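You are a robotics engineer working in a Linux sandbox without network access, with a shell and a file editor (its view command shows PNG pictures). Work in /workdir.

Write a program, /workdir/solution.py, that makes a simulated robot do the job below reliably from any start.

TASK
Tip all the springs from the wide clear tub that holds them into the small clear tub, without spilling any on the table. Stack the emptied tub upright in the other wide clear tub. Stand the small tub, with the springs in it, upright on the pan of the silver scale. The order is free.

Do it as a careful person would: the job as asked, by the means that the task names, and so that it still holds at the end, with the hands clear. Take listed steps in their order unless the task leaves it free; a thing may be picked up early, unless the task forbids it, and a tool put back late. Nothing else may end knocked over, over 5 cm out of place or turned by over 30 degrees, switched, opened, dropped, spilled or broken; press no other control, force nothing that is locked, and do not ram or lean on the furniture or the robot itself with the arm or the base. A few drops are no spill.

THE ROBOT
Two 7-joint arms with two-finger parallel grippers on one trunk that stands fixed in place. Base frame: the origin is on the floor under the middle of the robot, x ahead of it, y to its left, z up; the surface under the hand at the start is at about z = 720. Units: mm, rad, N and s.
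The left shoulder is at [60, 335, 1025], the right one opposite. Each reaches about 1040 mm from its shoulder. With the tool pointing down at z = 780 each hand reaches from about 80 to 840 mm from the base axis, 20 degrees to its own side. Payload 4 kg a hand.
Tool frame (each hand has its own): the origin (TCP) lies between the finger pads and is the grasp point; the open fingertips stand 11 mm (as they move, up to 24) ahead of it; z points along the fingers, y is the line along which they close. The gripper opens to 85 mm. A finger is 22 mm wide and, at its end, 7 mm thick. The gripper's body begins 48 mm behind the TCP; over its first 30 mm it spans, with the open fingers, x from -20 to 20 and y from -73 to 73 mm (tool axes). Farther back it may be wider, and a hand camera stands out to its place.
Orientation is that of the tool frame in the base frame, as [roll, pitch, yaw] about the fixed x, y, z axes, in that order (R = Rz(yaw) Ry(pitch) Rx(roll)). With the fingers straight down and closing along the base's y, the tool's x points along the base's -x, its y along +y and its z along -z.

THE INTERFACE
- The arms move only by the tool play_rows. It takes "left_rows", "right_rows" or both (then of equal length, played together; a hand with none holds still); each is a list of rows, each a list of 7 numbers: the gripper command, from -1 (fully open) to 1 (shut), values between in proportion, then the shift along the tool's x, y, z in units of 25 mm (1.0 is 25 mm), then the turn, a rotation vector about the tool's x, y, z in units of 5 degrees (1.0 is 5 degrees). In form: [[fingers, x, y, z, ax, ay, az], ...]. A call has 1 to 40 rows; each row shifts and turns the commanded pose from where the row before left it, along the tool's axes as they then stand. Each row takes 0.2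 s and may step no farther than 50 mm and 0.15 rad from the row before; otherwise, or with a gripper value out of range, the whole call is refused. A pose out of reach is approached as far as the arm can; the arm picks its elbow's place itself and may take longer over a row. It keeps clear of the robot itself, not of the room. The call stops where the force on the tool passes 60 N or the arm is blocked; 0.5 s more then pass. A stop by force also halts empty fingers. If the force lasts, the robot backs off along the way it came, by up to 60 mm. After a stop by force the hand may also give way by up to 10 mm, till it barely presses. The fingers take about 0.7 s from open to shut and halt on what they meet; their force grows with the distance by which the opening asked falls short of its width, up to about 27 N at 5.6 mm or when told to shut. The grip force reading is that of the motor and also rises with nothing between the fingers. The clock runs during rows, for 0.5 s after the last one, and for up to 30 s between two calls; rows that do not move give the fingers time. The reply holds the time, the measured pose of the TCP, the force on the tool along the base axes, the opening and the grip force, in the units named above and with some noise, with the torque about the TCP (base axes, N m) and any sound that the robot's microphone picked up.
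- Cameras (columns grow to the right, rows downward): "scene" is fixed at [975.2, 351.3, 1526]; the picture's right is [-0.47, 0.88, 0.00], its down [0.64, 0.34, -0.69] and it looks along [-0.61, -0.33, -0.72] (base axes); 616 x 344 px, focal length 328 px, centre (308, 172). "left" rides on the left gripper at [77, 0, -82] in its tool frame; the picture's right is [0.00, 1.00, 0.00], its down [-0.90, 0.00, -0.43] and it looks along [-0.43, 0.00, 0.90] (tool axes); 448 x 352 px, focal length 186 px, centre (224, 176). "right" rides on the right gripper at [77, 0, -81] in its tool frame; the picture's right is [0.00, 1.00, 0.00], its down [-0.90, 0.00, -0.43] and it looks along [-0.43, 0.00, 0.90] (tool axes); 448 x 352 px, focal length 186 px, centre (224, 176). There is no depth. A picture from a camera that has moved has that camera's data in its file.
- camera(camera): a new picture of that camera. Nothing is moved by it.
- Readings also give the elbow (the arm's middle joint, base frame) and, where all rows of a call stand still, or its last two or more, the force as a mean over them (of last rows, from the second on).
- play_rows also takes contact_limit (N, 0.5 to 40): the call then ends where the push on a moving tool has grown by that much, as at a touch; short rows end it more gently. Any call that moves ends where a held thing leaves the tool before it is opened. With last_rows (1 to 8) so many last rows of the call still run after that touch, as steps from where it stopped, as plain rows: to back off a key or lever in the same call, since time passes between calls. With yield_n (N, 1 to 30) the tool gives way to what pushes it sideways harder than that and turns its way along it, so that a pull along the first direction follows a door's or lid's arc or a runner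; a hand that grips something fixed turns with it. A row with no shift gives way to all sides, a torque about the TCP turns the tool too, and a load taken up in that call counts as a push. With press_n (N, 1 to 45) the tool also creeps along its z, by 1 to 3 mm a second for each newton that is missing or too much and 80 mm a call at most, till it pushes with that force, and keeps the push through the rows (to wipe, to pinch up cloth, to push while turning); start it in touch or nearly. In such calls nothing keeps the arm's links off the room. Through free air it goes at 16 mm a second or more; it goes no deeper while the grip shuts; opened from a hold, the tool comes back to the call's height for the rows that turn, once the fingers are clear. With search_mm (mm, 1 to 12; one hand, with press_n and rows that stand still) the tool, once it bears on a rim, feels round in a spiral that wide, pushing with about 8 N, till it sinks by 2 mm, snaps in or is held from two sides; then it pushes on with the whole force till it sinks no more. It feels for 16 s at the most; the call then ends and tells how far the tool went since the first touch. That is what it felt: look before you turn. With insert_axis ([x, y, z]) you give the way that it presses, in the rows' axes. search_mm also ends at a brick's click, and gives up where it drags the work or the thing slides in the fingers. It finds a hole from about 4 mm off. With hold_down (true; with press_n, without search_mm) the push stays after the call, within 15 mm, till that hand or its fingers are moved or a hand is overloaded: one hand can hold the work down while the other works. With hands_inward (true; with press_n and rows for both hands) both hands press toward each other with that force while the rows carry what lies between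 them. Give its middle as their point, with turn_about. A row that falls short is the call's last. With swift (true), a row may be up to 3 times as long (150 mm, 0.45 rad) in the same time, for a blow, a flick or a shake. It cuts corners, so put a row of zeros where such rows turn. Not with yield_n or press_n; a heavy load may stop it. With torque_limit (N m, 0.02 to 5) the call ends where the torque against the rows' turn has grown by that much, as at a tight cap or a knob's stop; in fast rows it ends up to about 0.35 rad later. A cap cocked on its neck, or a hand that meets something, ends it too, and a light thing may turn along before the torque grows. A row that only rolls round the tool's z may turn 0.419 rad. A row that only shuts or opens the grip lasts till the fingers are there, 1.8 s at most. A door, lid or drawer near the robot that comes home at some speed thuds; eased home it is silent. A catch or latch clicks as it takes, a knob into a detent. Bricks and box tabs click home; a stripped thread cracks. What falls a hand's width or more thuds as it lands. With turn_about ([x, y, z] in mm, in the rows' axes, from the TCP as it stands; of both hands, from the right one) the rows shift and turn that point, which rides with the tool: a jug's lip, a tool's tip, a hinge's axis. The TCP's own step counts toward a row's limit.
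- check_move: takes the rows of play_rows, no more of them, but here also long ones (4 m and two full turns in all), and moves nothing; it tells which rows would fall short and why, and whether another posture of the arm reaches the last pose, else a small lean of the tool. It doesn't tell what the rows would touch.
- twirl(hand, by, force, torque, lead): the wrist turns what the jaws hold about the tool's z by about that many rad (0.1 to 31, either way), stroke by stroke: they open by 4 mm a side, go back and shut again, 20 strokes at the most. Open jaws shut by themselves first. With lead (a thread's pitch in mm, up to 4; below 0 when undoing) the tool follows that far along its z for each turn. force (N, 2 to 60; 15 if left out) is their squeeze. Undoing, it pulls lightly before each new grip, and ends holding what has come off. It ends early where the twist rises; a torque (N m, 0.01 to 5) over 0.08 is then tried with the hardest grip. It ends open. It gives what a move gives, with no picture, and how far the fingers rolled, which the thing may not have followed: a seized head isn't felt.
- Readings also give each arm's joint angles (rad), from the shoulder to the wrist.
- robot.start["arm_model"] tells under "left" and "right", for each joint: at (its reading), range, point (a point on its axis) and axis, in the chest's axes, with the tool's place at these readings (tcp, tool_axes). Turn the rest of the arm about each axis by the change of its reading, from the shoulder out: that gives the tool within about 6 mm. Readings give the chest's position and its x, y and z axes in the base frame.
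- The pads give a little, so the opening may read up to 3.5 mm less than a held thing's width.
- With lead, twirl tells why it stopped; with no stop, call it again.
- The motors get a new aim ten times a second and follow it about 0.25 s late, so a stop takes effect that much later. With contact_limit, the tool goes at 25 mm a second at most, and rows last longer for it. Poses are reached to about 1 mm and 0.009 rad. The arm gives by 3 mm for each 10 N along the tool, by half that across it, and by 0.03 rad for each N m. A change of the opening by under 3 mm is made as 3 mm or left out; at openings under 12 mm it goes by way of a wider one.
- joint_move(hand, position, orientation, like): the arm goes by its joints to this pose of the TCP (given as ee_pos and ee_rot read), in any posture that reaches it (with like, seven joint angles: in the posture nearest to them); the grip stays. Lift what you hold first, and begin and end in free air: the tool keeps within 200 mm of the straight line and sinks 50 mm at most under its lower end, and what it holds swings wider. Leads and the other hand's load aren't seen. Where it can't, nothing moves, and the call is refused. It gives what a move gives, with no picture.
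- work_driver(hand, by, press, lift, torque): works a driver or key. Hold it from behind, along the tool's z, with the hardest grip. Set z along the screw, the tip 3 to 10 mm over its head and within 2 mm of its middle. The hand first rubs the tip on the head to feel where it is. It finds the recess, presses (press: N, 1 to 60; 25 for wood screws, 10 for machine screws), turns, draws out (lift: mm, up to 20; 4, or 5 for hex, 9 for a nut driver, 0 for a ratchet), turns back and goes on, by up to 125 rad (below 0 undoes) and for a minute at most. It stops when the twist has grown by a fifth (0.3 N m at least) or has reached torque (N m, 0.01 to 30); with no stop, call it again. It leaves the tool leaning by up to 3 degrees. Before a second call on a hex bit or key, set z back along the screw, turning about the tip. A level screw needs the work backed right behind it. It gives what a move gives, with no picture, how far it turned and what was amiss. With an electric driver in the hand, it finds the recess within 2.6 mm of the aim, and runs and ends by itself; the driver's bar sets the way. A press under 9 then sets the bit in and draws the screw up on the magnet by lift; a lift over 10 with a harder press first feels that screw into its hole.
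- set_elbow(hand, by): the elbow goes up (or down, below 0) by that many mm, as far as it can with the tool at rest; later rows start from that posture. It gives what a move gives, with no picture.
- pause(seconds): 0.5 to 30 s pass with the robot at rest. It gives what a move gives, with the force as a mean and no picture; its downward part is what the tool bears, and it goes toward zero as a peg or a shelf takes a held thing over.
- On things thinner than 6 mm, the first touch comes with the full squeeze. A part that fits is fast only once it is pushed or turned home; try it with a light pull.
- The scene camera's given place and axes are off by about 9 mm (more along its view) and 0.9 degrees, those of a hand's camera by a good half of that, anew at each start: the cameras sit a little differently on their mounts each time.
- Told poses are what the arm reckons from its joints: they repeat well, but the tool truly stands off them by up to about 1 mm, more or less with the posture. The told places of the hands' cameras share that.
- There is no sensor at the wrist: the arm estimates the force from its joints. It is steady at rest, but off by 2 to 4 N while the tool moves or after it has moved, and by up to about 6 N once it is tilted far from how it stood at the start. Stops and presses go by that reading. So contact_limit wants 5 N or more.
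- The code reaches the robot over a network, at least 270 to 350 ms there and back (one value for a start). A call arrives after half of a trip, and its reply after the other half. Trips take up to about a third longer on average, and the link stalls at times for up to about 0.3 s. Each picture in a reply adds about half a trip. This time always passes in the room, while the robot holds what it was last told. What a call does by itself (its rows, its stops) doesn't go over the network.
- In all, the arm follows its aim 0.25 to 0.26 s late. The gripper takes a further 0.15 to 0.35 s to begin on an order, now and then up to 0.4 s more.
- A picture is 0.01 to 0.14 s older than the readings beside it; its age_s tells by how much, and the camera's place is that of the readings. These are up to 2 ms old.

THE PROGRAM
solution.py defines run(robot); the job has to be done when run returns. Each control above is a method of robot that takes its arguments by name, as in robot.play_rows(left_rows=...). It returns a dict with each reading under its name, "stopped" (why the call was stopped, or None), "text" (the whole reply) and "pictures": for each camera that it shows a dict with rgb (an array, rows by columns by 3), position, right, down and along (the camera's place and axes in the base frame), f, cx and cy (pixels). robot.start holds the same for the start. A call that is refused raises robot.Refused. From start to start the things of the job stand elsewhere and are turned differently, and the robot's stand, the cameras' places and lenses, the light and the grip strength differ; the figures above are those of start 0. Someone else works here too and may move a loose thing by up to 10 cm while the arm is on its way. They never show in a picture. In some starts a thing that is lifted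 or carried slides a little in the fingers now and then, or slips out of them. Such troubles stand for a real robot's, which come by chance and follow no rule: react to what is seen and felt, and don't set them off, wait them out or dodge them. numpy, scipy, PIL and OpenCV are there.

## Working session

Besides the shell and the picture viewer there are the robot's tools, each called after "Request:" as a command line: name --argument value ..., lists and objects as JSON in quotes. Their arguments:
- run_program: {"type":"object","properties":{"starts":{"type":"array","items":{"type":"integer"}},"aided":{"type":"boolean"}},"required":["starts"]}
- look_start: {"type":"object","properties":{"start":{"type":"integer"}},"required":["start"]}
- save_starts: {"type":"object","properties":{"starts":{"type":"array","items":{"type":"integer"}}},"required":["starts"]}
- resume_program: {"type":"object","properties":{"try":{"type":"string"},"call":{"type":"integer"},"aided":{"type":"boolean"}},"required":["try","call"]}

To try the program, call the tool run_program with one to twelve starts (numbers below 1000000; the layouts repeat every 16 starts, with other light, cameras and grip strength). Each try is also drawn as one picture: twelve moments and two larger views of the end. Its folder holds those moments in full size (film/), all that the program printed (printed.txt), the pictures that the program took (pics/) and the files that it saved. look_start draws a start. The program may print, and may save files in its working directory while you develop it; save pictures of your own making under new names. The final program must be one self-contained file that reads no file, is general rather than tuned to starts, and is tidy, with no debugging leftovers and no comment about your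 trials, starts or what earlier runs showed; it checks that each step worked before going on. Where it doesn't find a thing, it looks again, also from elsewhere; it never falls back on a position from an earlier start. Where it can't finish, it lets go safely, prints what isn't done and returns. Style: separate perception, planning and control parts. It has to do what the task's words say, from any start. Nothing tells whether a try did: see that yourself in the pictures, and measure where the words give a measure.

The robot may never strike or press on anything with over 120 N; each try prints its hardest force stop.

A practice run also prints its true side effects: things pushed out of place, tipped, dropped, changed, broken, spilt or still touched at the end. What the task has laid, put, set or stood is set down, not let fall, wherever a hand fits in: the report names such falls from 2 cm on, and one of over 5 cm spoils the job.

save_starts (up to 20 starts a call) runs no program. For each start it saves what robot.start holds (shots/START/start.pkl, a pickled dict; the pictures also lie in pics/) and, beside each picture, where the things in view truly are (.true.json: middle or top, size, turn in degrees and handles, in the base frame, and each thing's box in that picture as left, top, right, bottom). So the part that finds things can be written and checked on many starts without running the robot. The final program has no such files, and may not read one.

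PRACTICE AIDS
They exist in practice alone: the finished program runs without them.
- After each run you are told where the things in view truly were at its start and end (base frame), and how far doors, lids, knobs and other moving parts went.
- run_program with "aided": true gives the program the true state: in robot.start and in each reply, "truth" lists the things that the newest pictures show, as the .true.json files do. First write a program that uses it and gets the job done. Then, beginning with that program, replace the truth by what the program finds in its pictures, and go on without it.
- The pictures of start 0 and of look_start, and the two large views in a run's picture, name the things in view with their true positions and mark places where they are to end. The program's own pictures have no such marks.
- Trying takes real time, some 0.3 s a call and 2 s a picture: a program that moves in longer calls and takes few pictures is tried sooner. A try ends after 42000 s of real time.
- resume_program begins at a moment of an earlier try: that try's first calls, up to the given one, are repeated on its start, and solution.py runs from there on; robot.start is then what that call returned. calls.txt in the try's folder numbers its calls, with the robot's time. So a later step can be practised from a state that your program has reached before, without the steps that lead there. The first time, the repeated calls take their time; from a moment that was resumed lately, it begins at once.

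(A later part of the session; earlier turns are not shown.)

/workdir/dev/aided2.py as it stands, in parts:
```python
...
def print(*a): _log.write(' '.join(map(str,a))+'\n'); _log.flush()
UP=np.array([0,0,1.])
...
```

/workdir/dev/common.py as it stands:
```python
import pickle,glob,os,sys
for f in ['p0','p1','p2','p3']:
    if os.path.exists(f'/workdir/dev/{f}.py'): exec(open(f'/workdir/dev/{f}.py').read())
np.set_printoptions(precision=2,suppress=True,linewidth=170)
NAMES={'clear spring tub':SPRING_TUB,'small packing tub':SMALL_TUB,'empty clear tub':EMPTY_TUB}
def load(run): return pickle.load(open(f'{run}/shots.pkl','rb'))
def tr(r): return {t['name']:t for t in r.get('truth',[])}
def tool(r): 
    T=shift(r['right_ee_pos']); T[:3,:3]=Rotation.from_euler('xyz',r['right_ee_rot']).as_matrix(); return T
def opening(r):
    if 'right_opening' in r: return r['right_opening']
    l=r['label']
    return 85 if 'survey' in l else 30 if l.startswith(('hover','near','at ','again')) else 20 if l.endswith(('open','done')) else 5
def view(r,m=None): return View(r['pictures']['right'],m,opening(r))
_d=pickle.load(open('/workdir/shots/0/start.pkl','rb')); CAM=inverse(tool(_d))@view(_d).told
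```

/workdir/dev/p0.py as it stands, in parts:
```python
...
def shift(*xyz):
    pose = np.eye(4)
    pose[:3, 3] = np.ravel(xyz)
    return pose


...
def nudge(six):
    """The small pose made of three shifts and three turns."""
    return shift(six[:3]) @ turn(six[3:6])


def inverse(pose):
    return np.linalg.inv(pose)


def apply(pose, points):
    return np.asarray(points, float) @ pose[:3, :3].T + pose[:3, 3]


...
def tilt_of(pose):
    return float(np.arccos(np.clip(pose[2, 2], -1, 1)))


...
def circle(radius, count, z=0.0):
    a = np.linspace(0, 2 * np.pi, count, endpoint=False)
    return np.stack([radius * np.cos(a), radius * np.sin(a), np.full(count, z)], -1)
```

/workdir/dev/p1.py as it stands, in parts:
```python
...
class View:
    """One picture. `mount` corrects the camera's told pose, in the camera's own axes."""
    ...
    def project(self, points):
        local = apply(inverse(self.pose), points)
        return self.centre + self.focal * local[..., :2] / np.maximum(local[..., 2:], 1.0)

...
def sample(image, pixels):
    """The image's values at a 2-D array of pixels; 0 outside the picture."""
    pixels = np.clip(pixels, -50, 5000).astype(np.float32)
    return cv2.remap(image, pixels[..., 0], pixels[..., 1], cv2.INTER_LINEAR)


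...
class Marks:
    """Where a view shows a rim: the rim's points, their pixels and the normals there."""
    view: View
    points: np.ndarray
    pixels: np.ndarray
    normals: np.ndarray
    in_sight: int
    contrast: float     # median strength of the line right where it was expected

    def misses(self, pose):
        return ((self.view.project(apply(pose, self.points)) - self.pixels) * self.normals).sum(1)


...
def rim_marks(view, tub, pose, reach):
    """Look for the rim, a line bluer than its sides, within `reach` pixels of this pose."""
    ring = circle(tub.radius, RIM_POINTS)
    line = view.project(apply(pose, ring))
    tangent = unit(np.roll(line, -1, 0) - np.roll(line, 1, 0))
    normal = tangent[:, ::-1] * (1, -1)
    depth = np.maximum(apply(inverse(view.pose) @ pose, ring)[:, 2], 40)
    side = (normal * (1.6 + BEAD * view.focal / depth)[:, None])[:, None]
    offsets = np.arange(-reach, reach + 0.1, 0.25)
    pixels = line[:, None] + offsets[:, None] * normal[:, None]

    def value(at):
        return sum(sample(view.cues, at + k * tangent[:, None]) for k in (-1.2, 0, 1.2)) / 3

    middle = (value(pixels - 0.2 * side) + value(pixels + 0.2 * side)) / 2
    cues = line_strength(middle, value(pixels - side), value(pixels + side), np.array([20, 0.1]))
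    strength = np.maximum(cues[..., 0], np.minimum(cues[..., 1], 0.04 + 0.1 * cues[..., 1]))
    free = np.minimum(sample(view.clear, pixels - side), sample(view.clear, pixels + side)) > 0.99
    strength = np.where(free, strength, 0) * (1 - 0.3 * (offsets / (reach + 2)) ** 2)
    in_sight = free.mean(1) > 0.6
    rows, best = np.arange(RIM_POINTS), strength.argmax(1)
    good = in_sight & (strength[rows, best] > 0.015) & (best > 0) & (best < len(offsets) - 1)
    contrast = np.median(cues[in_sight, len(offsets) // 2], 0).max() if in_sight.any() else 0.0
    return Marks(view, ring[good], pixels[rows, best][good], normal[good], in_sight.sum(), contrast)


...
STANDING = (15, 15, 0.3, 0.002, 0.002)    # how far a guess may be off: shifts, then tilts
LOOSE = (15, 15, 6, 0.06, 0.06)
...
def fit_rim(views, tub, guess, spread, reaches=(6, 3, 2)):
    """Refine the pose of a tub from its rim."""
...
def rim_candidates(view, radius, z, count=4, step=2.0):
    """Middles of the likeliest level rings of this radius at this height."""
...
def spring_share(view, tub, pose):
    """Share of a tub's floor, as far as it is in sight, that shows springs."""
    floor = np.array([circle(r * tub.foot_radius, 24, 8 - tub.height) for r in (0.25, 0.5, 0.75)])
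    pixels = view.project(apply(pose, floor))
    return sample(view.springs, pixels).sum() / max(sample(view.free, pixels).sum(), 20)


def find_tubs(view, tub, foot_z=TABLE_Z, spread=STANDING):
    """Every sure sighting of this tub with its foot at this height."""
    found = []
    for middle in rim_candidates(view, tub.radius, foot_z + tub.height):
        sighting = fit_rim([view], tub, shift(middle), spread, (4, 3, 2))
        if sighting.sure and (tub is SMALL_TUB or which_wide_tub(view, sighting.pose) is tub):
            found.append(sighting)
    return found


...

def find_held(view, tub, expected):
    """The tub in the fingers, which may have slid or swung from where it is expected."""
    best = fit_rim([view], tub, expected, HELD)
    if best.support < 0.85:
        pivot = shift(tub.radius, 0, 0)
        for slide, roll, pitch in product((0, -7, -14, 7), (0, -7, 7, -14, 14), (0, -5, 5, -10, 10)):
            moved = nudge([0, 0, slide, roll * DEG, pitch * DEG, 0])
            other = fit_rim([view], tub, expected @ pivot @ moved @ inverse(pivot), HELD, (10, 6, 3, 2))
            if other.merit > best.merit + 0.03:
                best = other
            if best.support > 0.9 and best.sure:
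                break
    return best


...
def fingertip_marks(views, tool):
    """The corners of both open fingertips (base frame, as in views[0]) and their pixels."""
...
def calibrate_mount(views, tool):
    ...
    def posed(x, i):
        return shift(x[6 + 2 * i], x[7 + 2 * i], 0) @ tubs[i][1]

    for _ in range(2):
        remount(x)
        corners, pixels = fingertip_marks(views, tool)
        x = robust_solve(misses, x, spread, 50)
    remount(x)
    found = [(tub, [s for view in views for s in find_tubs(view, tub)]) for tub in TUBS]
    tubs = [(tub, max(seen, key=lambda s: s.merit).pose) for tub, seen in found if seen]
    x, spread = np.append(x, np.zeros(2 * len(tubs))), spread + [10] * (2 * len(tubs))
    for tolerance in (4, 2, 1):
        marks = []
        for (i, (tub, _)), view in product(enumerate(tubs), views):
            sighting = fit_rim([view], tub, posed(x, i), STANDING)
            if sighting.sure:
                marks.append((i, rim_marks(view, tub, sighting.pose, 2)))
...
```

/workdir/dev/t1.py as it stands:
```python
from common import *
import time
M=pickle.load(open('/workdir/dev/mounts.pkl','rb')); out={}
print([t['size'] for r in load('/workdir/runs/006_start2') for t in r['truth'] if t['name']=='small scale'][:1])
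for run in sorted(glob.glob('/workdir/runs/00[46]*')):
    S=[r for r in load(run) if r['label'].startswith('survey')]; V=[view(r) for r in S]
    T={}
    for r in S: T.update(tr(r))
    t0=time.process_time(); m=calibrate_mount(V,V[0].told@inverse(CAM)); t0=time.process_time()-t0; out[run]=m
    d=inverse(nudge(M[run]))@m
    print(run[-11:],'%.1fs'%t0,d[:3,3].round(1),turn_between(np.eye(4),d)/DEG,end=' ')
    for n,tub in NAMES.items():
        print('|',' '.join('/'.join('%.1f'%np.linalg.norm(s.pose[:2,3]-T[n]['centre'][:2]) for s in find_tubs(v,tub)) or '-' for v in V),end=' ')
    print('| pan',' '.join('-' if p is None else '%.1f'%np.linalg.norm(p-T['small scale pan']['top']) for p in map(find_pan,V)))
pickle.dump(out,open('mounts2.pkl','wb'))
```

View /tmp/m.png

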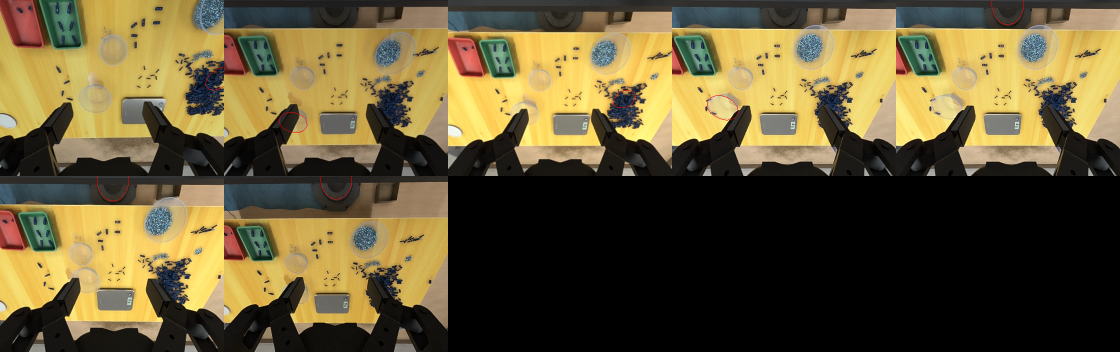

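```bash
cd /workdir/dev; python3 - <<'E'
s=open('p1.py').read()
s=s.replace("    contrast: float     # median strength of the line right where it was expected\n","")
s=s.replace("    contrast = np.median(cues[in_sight, len(offsets) // 2], 0).max() if in_sight.any() else 0.0\n","").replace("in_sight.sum(), contrast)","int(in_sight.sum()))")
s=s.replace("    strength = np.where(free, strength, 0) * (1 - 0.3 * (offsets / (reach + 2)) ** 2)","    bright = middle[..., 0] > 0.3 * view.light\n    strength = np.where(free & bright, strength, 0) * (1 - 0.3 * (offsets / (reach + 2)) ** 2)")
a,b=s.index('def find_tubs'),s.index('def find_held')
s=s[:a]+'''def find_tubs(view, tub, filled, foot_z=TABLE_Z):
    """Every sure sighting of such a tub, with or without springs, standing at this height."""
    fits = [fit_rim([view], tub, shift(middle), STANDING, (4, 3, 2))
            for middle in rim_candidates(view, tub.radius, foot_z + tub.height)]
    return [s for s in fits if s.sure and (spring_share(view, tub, s.pose) > 0.4) == filled]


def springs_left(views, tub, poses):
    """Area (pixels) inside a held tub's outline that shows springs in all of these views."""
    left = np.ones_like(views[0].springs)
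    for view, pose in zip(views, poses):
        body = np.concatenate([circle(tub.radius, 48), circle(tub.foot_radius, 48, -tub.height)])
        outline = cv2.convexHull(np.int32(view.project(apply(pose, body))))
        left *= view.springs * cv2.fillConvexPoly(np.zeros_like(left), outline, 1)
    return float(left.sum())


'''+s[b:]
s=s.replace("    found = [(tub, [s for view in views for s in find_tubs(view, tub)]) for tub in TUBS]","    found = [(tub, [s for view in views for s in find_tubs(view, tub, tub is SPRING_TUB)])\n             for tub in TUBS]")
open('p1.py','w').write(s)
E
sed -i 's/find_tubs(v,tub)/find_tubs(v,tub,tub is SPRING_TUB)/' t1.py; python3 t1.py
cat >> common.py <<'E'
def nominal(tub,r,depth,lean):
    u=np.array([1.,0,0]); z=-np.cos(lean)*UP-np.sin(lean)*u; y=-(np.cos(lean)*u-np.sin(lean)*UP)
    T=shift(r*u+z*(depth-24)); T[:3,:3]=np.column_stack([np.cross(y,z),y,z]); return inverse(T)
def err(pose,tub,t):
    return apply(pose,[0,0,-tub.height+t['size'][2]/2])-t['centre'],tilt_of(pose)/DEG-t['tilt']
def draw(v,items,sc=.6,label=''):
    im=v.rgb[...,::-1].astype(np.uint8).copy()
    cv2.drawContours(im,cv2.findContours(np.uint8(v.springs),0,1)[0],-1,(0,255,0),1)
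    im=cv2.resize(im,None,fx=sc,fy=sc,interpolation=cv2.INTER_AREA if sc<1 else cv2.INTER_CUBIC)
    for tub,P in items:
        for p in v.project(apply(P,circle(tub.radius,36))): cv2.circle(im,tuple(int(a) for a in np.clip((p+.5)*sc,-9,9999)),1,(0,0,255),-1)
    cv2.putText(im,label,(2,12),0,0.4,(0,0,255),1)
    return im
def sheet(ims,cols):
    ims=list(ims)
    while len(ims)%cols: ims.append(ims[0]*0)
    cv2.imwrite('/tmp/m.png',np.vstack([np.hstack(ims[i:i+cols]) for i in range(0,len(ims),cols)]))
E
cat > t3.py <<'E'
from common import *
M=pickle.load(open('/workdir/dev/mounts2.pkl','rb')); R={}; ims=[]
for run in sorted(M):
    hold=None
    for r in load(run):
        l=r['label']
        if l.startswith('gripped'):
            n=l[8:]; tub=NAMES[n]; hold=nominal(tub,*((70,27,15*DEG) if tub is SPRING_TUB else (46,21,10*DEG)))
        if hold is None or not l.startswith(('gripped','lifted','raised','pour','back','stack','scale')) or l.endswith('open'): continue
        v=view(r,M[run]); T=v.told@inverse(CAM)
        if l.endswith('done'): s=fit_rim([v],tub,shift(*s.pose[:2,3],720+tub.height+(25 if tub is SPRING_TUB else 18)),LOOSE)
        else: s=find_held(v,tub,T@hold)
        if s.sure: hold=inverse(T)@s.pose
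        e,t=err(s.pose,tub,tr(r)[n]); R.setdefault(l[:11],[]).append([*e,t,s.support,s.in_sight,spring_share(v,tub,s.pose),springs_left([v],tub,[s.pose])])
        if not s.sure or np.linalg.norm(e)>4: ims.append(draw(v,[(tub,s.pose)],.5,run[-7:]+l+' %.2f'%s.support))
for l,a in R.items():
    a=np.array(a); print('%-12s'%l,'mean',a[:,:4].mean(0).round(1),'max',abs(a[:,:4]).max(0).round(1),'min sup/sight/share',a[:,4:7].min(0),a[:,7].astype(int) if l in('pour122','back') else '')
print(len(ims)); sheet(ims[:15],5)
E
python3 t3.py
```

```text
[[170.0, 220.0, 18.0]]
/004_start0 2.0s [-0.  -0.3 -2.3] [-0.17  0.11  0.1 ] | - - - - | 1.1 0.4 1.4 1.3 | 3.5 1.6 2.2 3.8 | pan - - - 0.3
/004_start6 2.1s [ 1.  -0.4  0.1] [-0.21 -0.07  0.31] | 2.7 - 2.9 2.2 | 2.0 1.3 1.7 1.5 | 5.2 2.9 3.9 - | pan - - - 2.3
006_start10 2.3s [-1.3 -2.1 -2.5] [-0.23  0.27  0.18] | 3.7 - - - | 1.3 - 2.0 1.4 | 1.6 1.3 0.2 0.1 | pan 2.9 2.9 1.0 1.9
006_start11 2.3s [ 0.1  0.3 -2.3] [-0.1   0.13 -0.12] | 0.5 - - 0.4 | 2.5 - 1.0 2.3 | 6.3 2.9 3.2 3.5 | pan 0.6 2.8 0.6 -
006_start13 2.3s [ 0.  -0.5 -1.6] [ 0.02  0.23 -0.23] | 2.9 - - - | 1.3 - - - | 2.8 0.4 0.4 0.4 | pan 2.4 3.2 3.2 3.3
/006_start2 2.3s [-1.  -0.5 -1.4] [-0.13  0.18  0.15] | 1.5 - - 0.9 | 1.1 - 0.9 1.4 | 3.1 0.8 1.4 1.6 | pan 1.1 1.3 0.4 -
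/006_start3 2.3s [-0.9 -1.4 -1.7] [-0.19  0.17  0.05] | 1.3 - - - | 1.1 - 1.3 1.0 | 2.7 1.1 0.5 0.5 | pan 3.5 4.3 1.3 -
/006_start4 2.4s [-1.6 -0.2 -1.5] [-0.19  0.27  0.19] | 1.4 - - 0.9 | 2.1 - 1.2 1.8 | 5.2 1.2 2.5 2.8 | pan - 1.3 1.8 -
/006_start5 2.5s [-0.8  0.  -1.6] [0.26 0.05 0.05] | 2.7 - - - | 2.2 2.4 2.4 2.4 | 1.4 2.2 2.1 2.2 | pan 5.0 - 5.0 4.2
/006_start7 2.5s [-0.3 -1.3 -1.8] [-0.23  0.13  0.13] | 2.1 - - - | 1.3 - 1.7 1.2 | 3.0 0.6 0.5 1.1 | pan 1.3 1.3 0.4 -
/006_start8 2.4s [-1.8 -0.8 -0.7] [-0.17  0.27  0.2 ] | 1.3 - - - | 0.9 1.0 1.4 1.1 | - 0.6 1.0 0.6 | pan 1.2 - 1.9 -
/006_start9 2.3s [-0.6 -0.1 -2.8] [0.14 0.33 0.05] | 2.8 - - - | 1.4 1.8 1.6 2.1 | 2.2 0.2 0.1 0.5 | pan 3.0 3.1 3.1 2.0
gripped cle  mean [ 61.5 -38.5  76.2   5.4] max [166.6  83.8 164.8  13.6] min sup/sight/share [0.24 0.21 0.  ] 
lifted clea  mean [ 58.4 -38.4  73.3   5.4] max [155.9  84.9 147.3  20.3] min sup/sight/share [0.27 0.23 0.  ] 
pour0        mean [ 1.5  2.   2.4 -0.2] max [2.7 4.6 4.9 1.5] min sup/sight/share [0.93 0.32 1.  ] 
pour30       mean [1.5 0.6 2.8 0.2] max [2.4 1.6 4.6 0.8] min sup/sight/share [0.87 0.49 1.  ] 
pour55       mean [ 1.3 -0.6  2.1  0.1] max [2.2 1.5 3.3 1. ] min sup/sight/share [0.95 0.58 0.45] 
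pour70       mean [ 1.  -1.   1.9  0.1] max [2.2 2.2 2.8 0.6] min sup/sight/share [0.96 0.5  0.37] 
pour80       mean [ 1.3 -1.4  1.9  0.2] max [2.4 2.2 3.  0.5] min sup/sight/share [0.88 0.43 0.1 ] 
pour90       mean [ 1.  -1.6  1.8  0.2] max [1.9 2.8 2.5 1. ] min sup/sight/share [0.89 0.42 0.  ] 
pour100      mean [ 1.  -1.7  1.5  0.3] max [2.3 3.3 2.1 0.7] min sup/sight/share [0.86 0.42 0.  ] 
pour110      mean [ 0.8 -1.7  1.1  0.2] max [1.9 3.3 1.7 1.2] min sup/sight/share [0.86 0.41 0.  ] 
pour122      mean [ 0.6 -2.5  0.8  0.4] max [1.7 5.6 1.9 1. ] min sup/sight/share [0.74 0.44 0.  ] [1307 1815  435  521  434  510  770  542  794]
back         mean [ 1.5  1.5  2.1 -0.3] max [2.5 3.3 4.3 0.9] min sup/sight/share [0.97 0.42 0.14] [3839 4591 4032 4774 4397 3749 3922 4474 4309]
stack above  mean [-0.9  0.8  1.7 -0. ] max [2.5 2.4 3.5 1.2] min sup/sight/share [0.92 0.56 0.  ] 
stack in     mean [-0.6  0.8  1.6  0. ] max [1.7 1.8 3.2 1. ] min sup/sight/share [0.91 0.59 0.  ] 
stack low    mean [-0.3  0.9  1.5  0.1] max [2.4 1.9 2.8 1.2] min sup/sight/share [0.87 0.6  0.  ] 
stack done   mean [-0.6  0.8  1.8  0.1] max [1.5 1.9 3.  0.5] min sup/sight/share [0.9  0.88 0.  ] 
gripped sma  mean [-0.7  0.8  1.3  0.4] max [2.1 1.7 3.  1.3] min sup/sight/share [0.98 0.42 1.  ] 
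lifted smal  mean [-0.8  0.7  1.9  0.5] max [3.9 2.2 3.9 1.8] min sup/sight/share [0.96 0.42 0.98] 
scale above  mean [-1.3  0.7  1.8  0.3] max [3.5 2.9 3.4 1. ] min sup/sight/share [0.9  0.41 1.  ] 
scale near   mean [-1.1  0.8  1.9  0.3] max [3.3 2.6 3.9 1.2] min sup/sight/share [0.98 0.41 1.  ] 
scale on     mean [-1.1  0.7  1.6  0.1] max [3.1 2.6 3.3 0.8] min sup/sight/share [0.98 0.41 1.  ] 
scale done   mean [0.3 0.4 0.8 0.6] max [1.4 2.  2.2 0.9] min sup/sight/share [0.98 0.45 1.  ] 
raised       mean [ 25.8 -18.4  53.1   4.4] max [137.4  78.5 188.8  17.9] min sup/sight/share [0.36 0.24 0.  ] 
66
```

View /tmp/m.png

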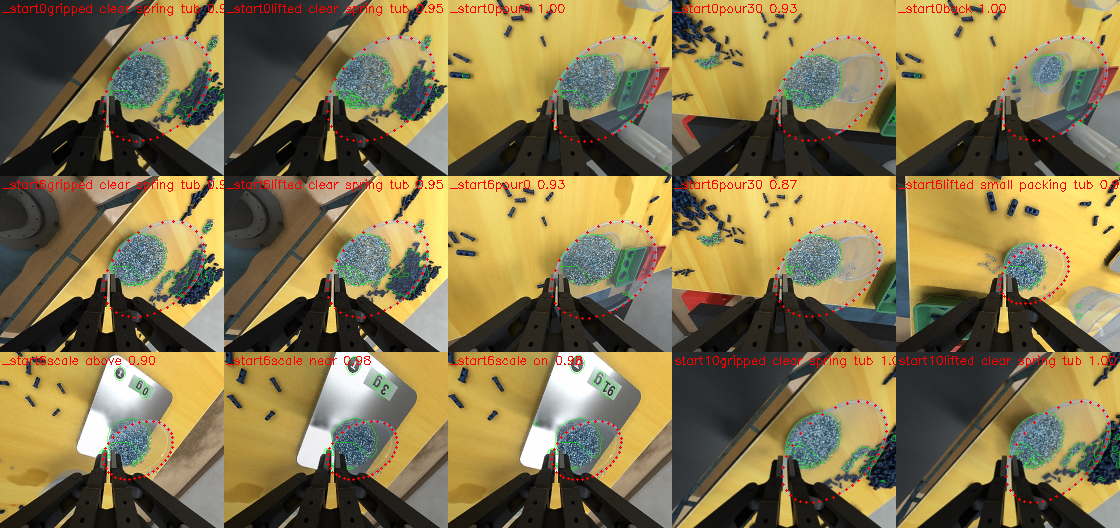

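```bash
cd /workdir/dev; cat > t4.py <<'E'
from common import *
M=pickle.load(open('/workdir/dev/mounts.pkl','rb'))
def feats(v):
    b=lambda x,k=7: cv2.blur(x,(k,k))
    fine=v.green-cv2.medianBlur(v.green,5)
    g=cv2.medianBlur(np.uint8(np.clip(abs(fine)*4,0,255)),7)/4
    return np.stack([b(v.paleness),b(v.green)/v.light,(b(v.green)+10)/(b(v.blue)+10),100*g/(b(v.green)+20)],-1)
pos={};neg={}
fl=np.array([circle(r*49,24) for r in (.25,.5,.75)])
for run in M:
  S=load(run); T={}
  for r in S[:4]: T.update(tr(r))
  for r in S:
    if 'right' not in r['pictures']: continue
    l=r['label']; v=view(r,nudge(M[run])); t=tr(r); F=np.float32(feats(v))
    def add(d,k,P):
        px=v.project(P); ok=sample(v.free,px)>.99
        if ok.mean()>.8: d.setdefault(k,[]).append(np.median(sample(F,px)[ok],0))
    if l in('survey0','hover clear spring tub','pour0') and 'clear spring tub' in t:
        add(pos,l[:7],fl+t['clear spring tub']['centre']-UP*20)
        if l!='pour0': add(neg,'heap'+l[:5],fl+np.array(T['small scale pan']['top'])+[-130,270,5])
    if l in('hover small packing tub','scale done') : add(pos,l[:7],fl*.7+t['small packing tub']['centre']-UP*5)
    if l=='survey2': add(neg,'scale',fl+np.array(T['small scale pan']['top']))
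    if l=='stack done': add(neg,'stack',fl+np.array(t['empty clear tub']['centre']))
for s in range(16):
    d=pickle.load(open(f'/workdir/shots/{s}/start.pkl','rb')); import json
    t={x['name']:x for x in json.load(open(f'/workdir/shots/{s}/pics/000_left.true.json'))['things']}
    v=View(d['pictures']['left'],None,85); F=np.float32(feats(v)); add(pos,'left',fl+t['clear spring tub']['centre']-UP*20)
for k,a in {**pos,**neg}.items(): print('%-10s'%k,len(a),np.min(a,0),np.max(a,0))
# finger outline fit against truth-based mounts
from scipy.optimize import minimize
D=[]
for run in M:
    if run[-7:] in('_start5','_start9','start13'): continue
    V=[view(r,nudge(M[run])) for r in load(run)[:4]]; D.append((V,V[0].told@inverse(CAM)))
for yi,z,x0 in [(42.7,6.7,0),(42.3,6.7,0),(42.3,6.2,0)]:
    FINGERTIP[:]=[(11+x0,yi+7,-1),(11+x0,yi+7,z),(11+x0,yi,z),(-11+x0,yi,z),(-11+x0,yi,-8)]
    o=[]
    for V,T in D:
        c,p=fingertip_marks(V,T); o.append((p-V[0].project(c))[[0,5]].ravel())
    print(yi,z,x0,np.mean(o,0),np.std(o,0))
E
python3 t4.py
```

```text
survey0    12 [1.35 0.47 0.84 5.08] [ 1.61  0.52  0.93 10.01]
hover c    15 [1.33 0.46 0.88 5.5 ] [ 1.51  0.55  0.94 10.53]
pour0      5 [1.22 0.47 0.94 4.06] [1.3  0.53 0.96 8.48]
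hover s    9 [1.38 0.48 0.87 5.6 ] [ 1.55  0.54  0.93 10.79]
scale d    9 [1.38 0.49 0.87 5.16] [ 1.56  0.61  0.91 10.28]
left       16 [1.25 0.44 0.81 5.42] [ 1.86  0.58  0.95 11.66]
heapsurve  1 [ 2.18  0.16  0.68 10.18] [ 2.18  0.16  0.68 10.18]
scale      11 [0.99 0.62 0.99 0.  ] [1.06 1.16 1.01 0.15]
heaphover  21 [1.81 0.15 0.65 8.29] [ 2.3   0.18  0.74 16.32]
stack      9 [0.74 0.75 1.18 0.12] [0.8  0.83 1.26 0.36]
42.7 6.7 0 [-0.64  0.14  1.89  0.64] [0.83 0.91 0.72 1.03]
42.3 6.7 0 [0.06 0.11 1.19 0.64] [0.81 0.87 0.7  1.03]
42.3 6.2 0 [-0.25 -0.31  1.5   0.14] [0.81 0.96 0.78 0.92]
```

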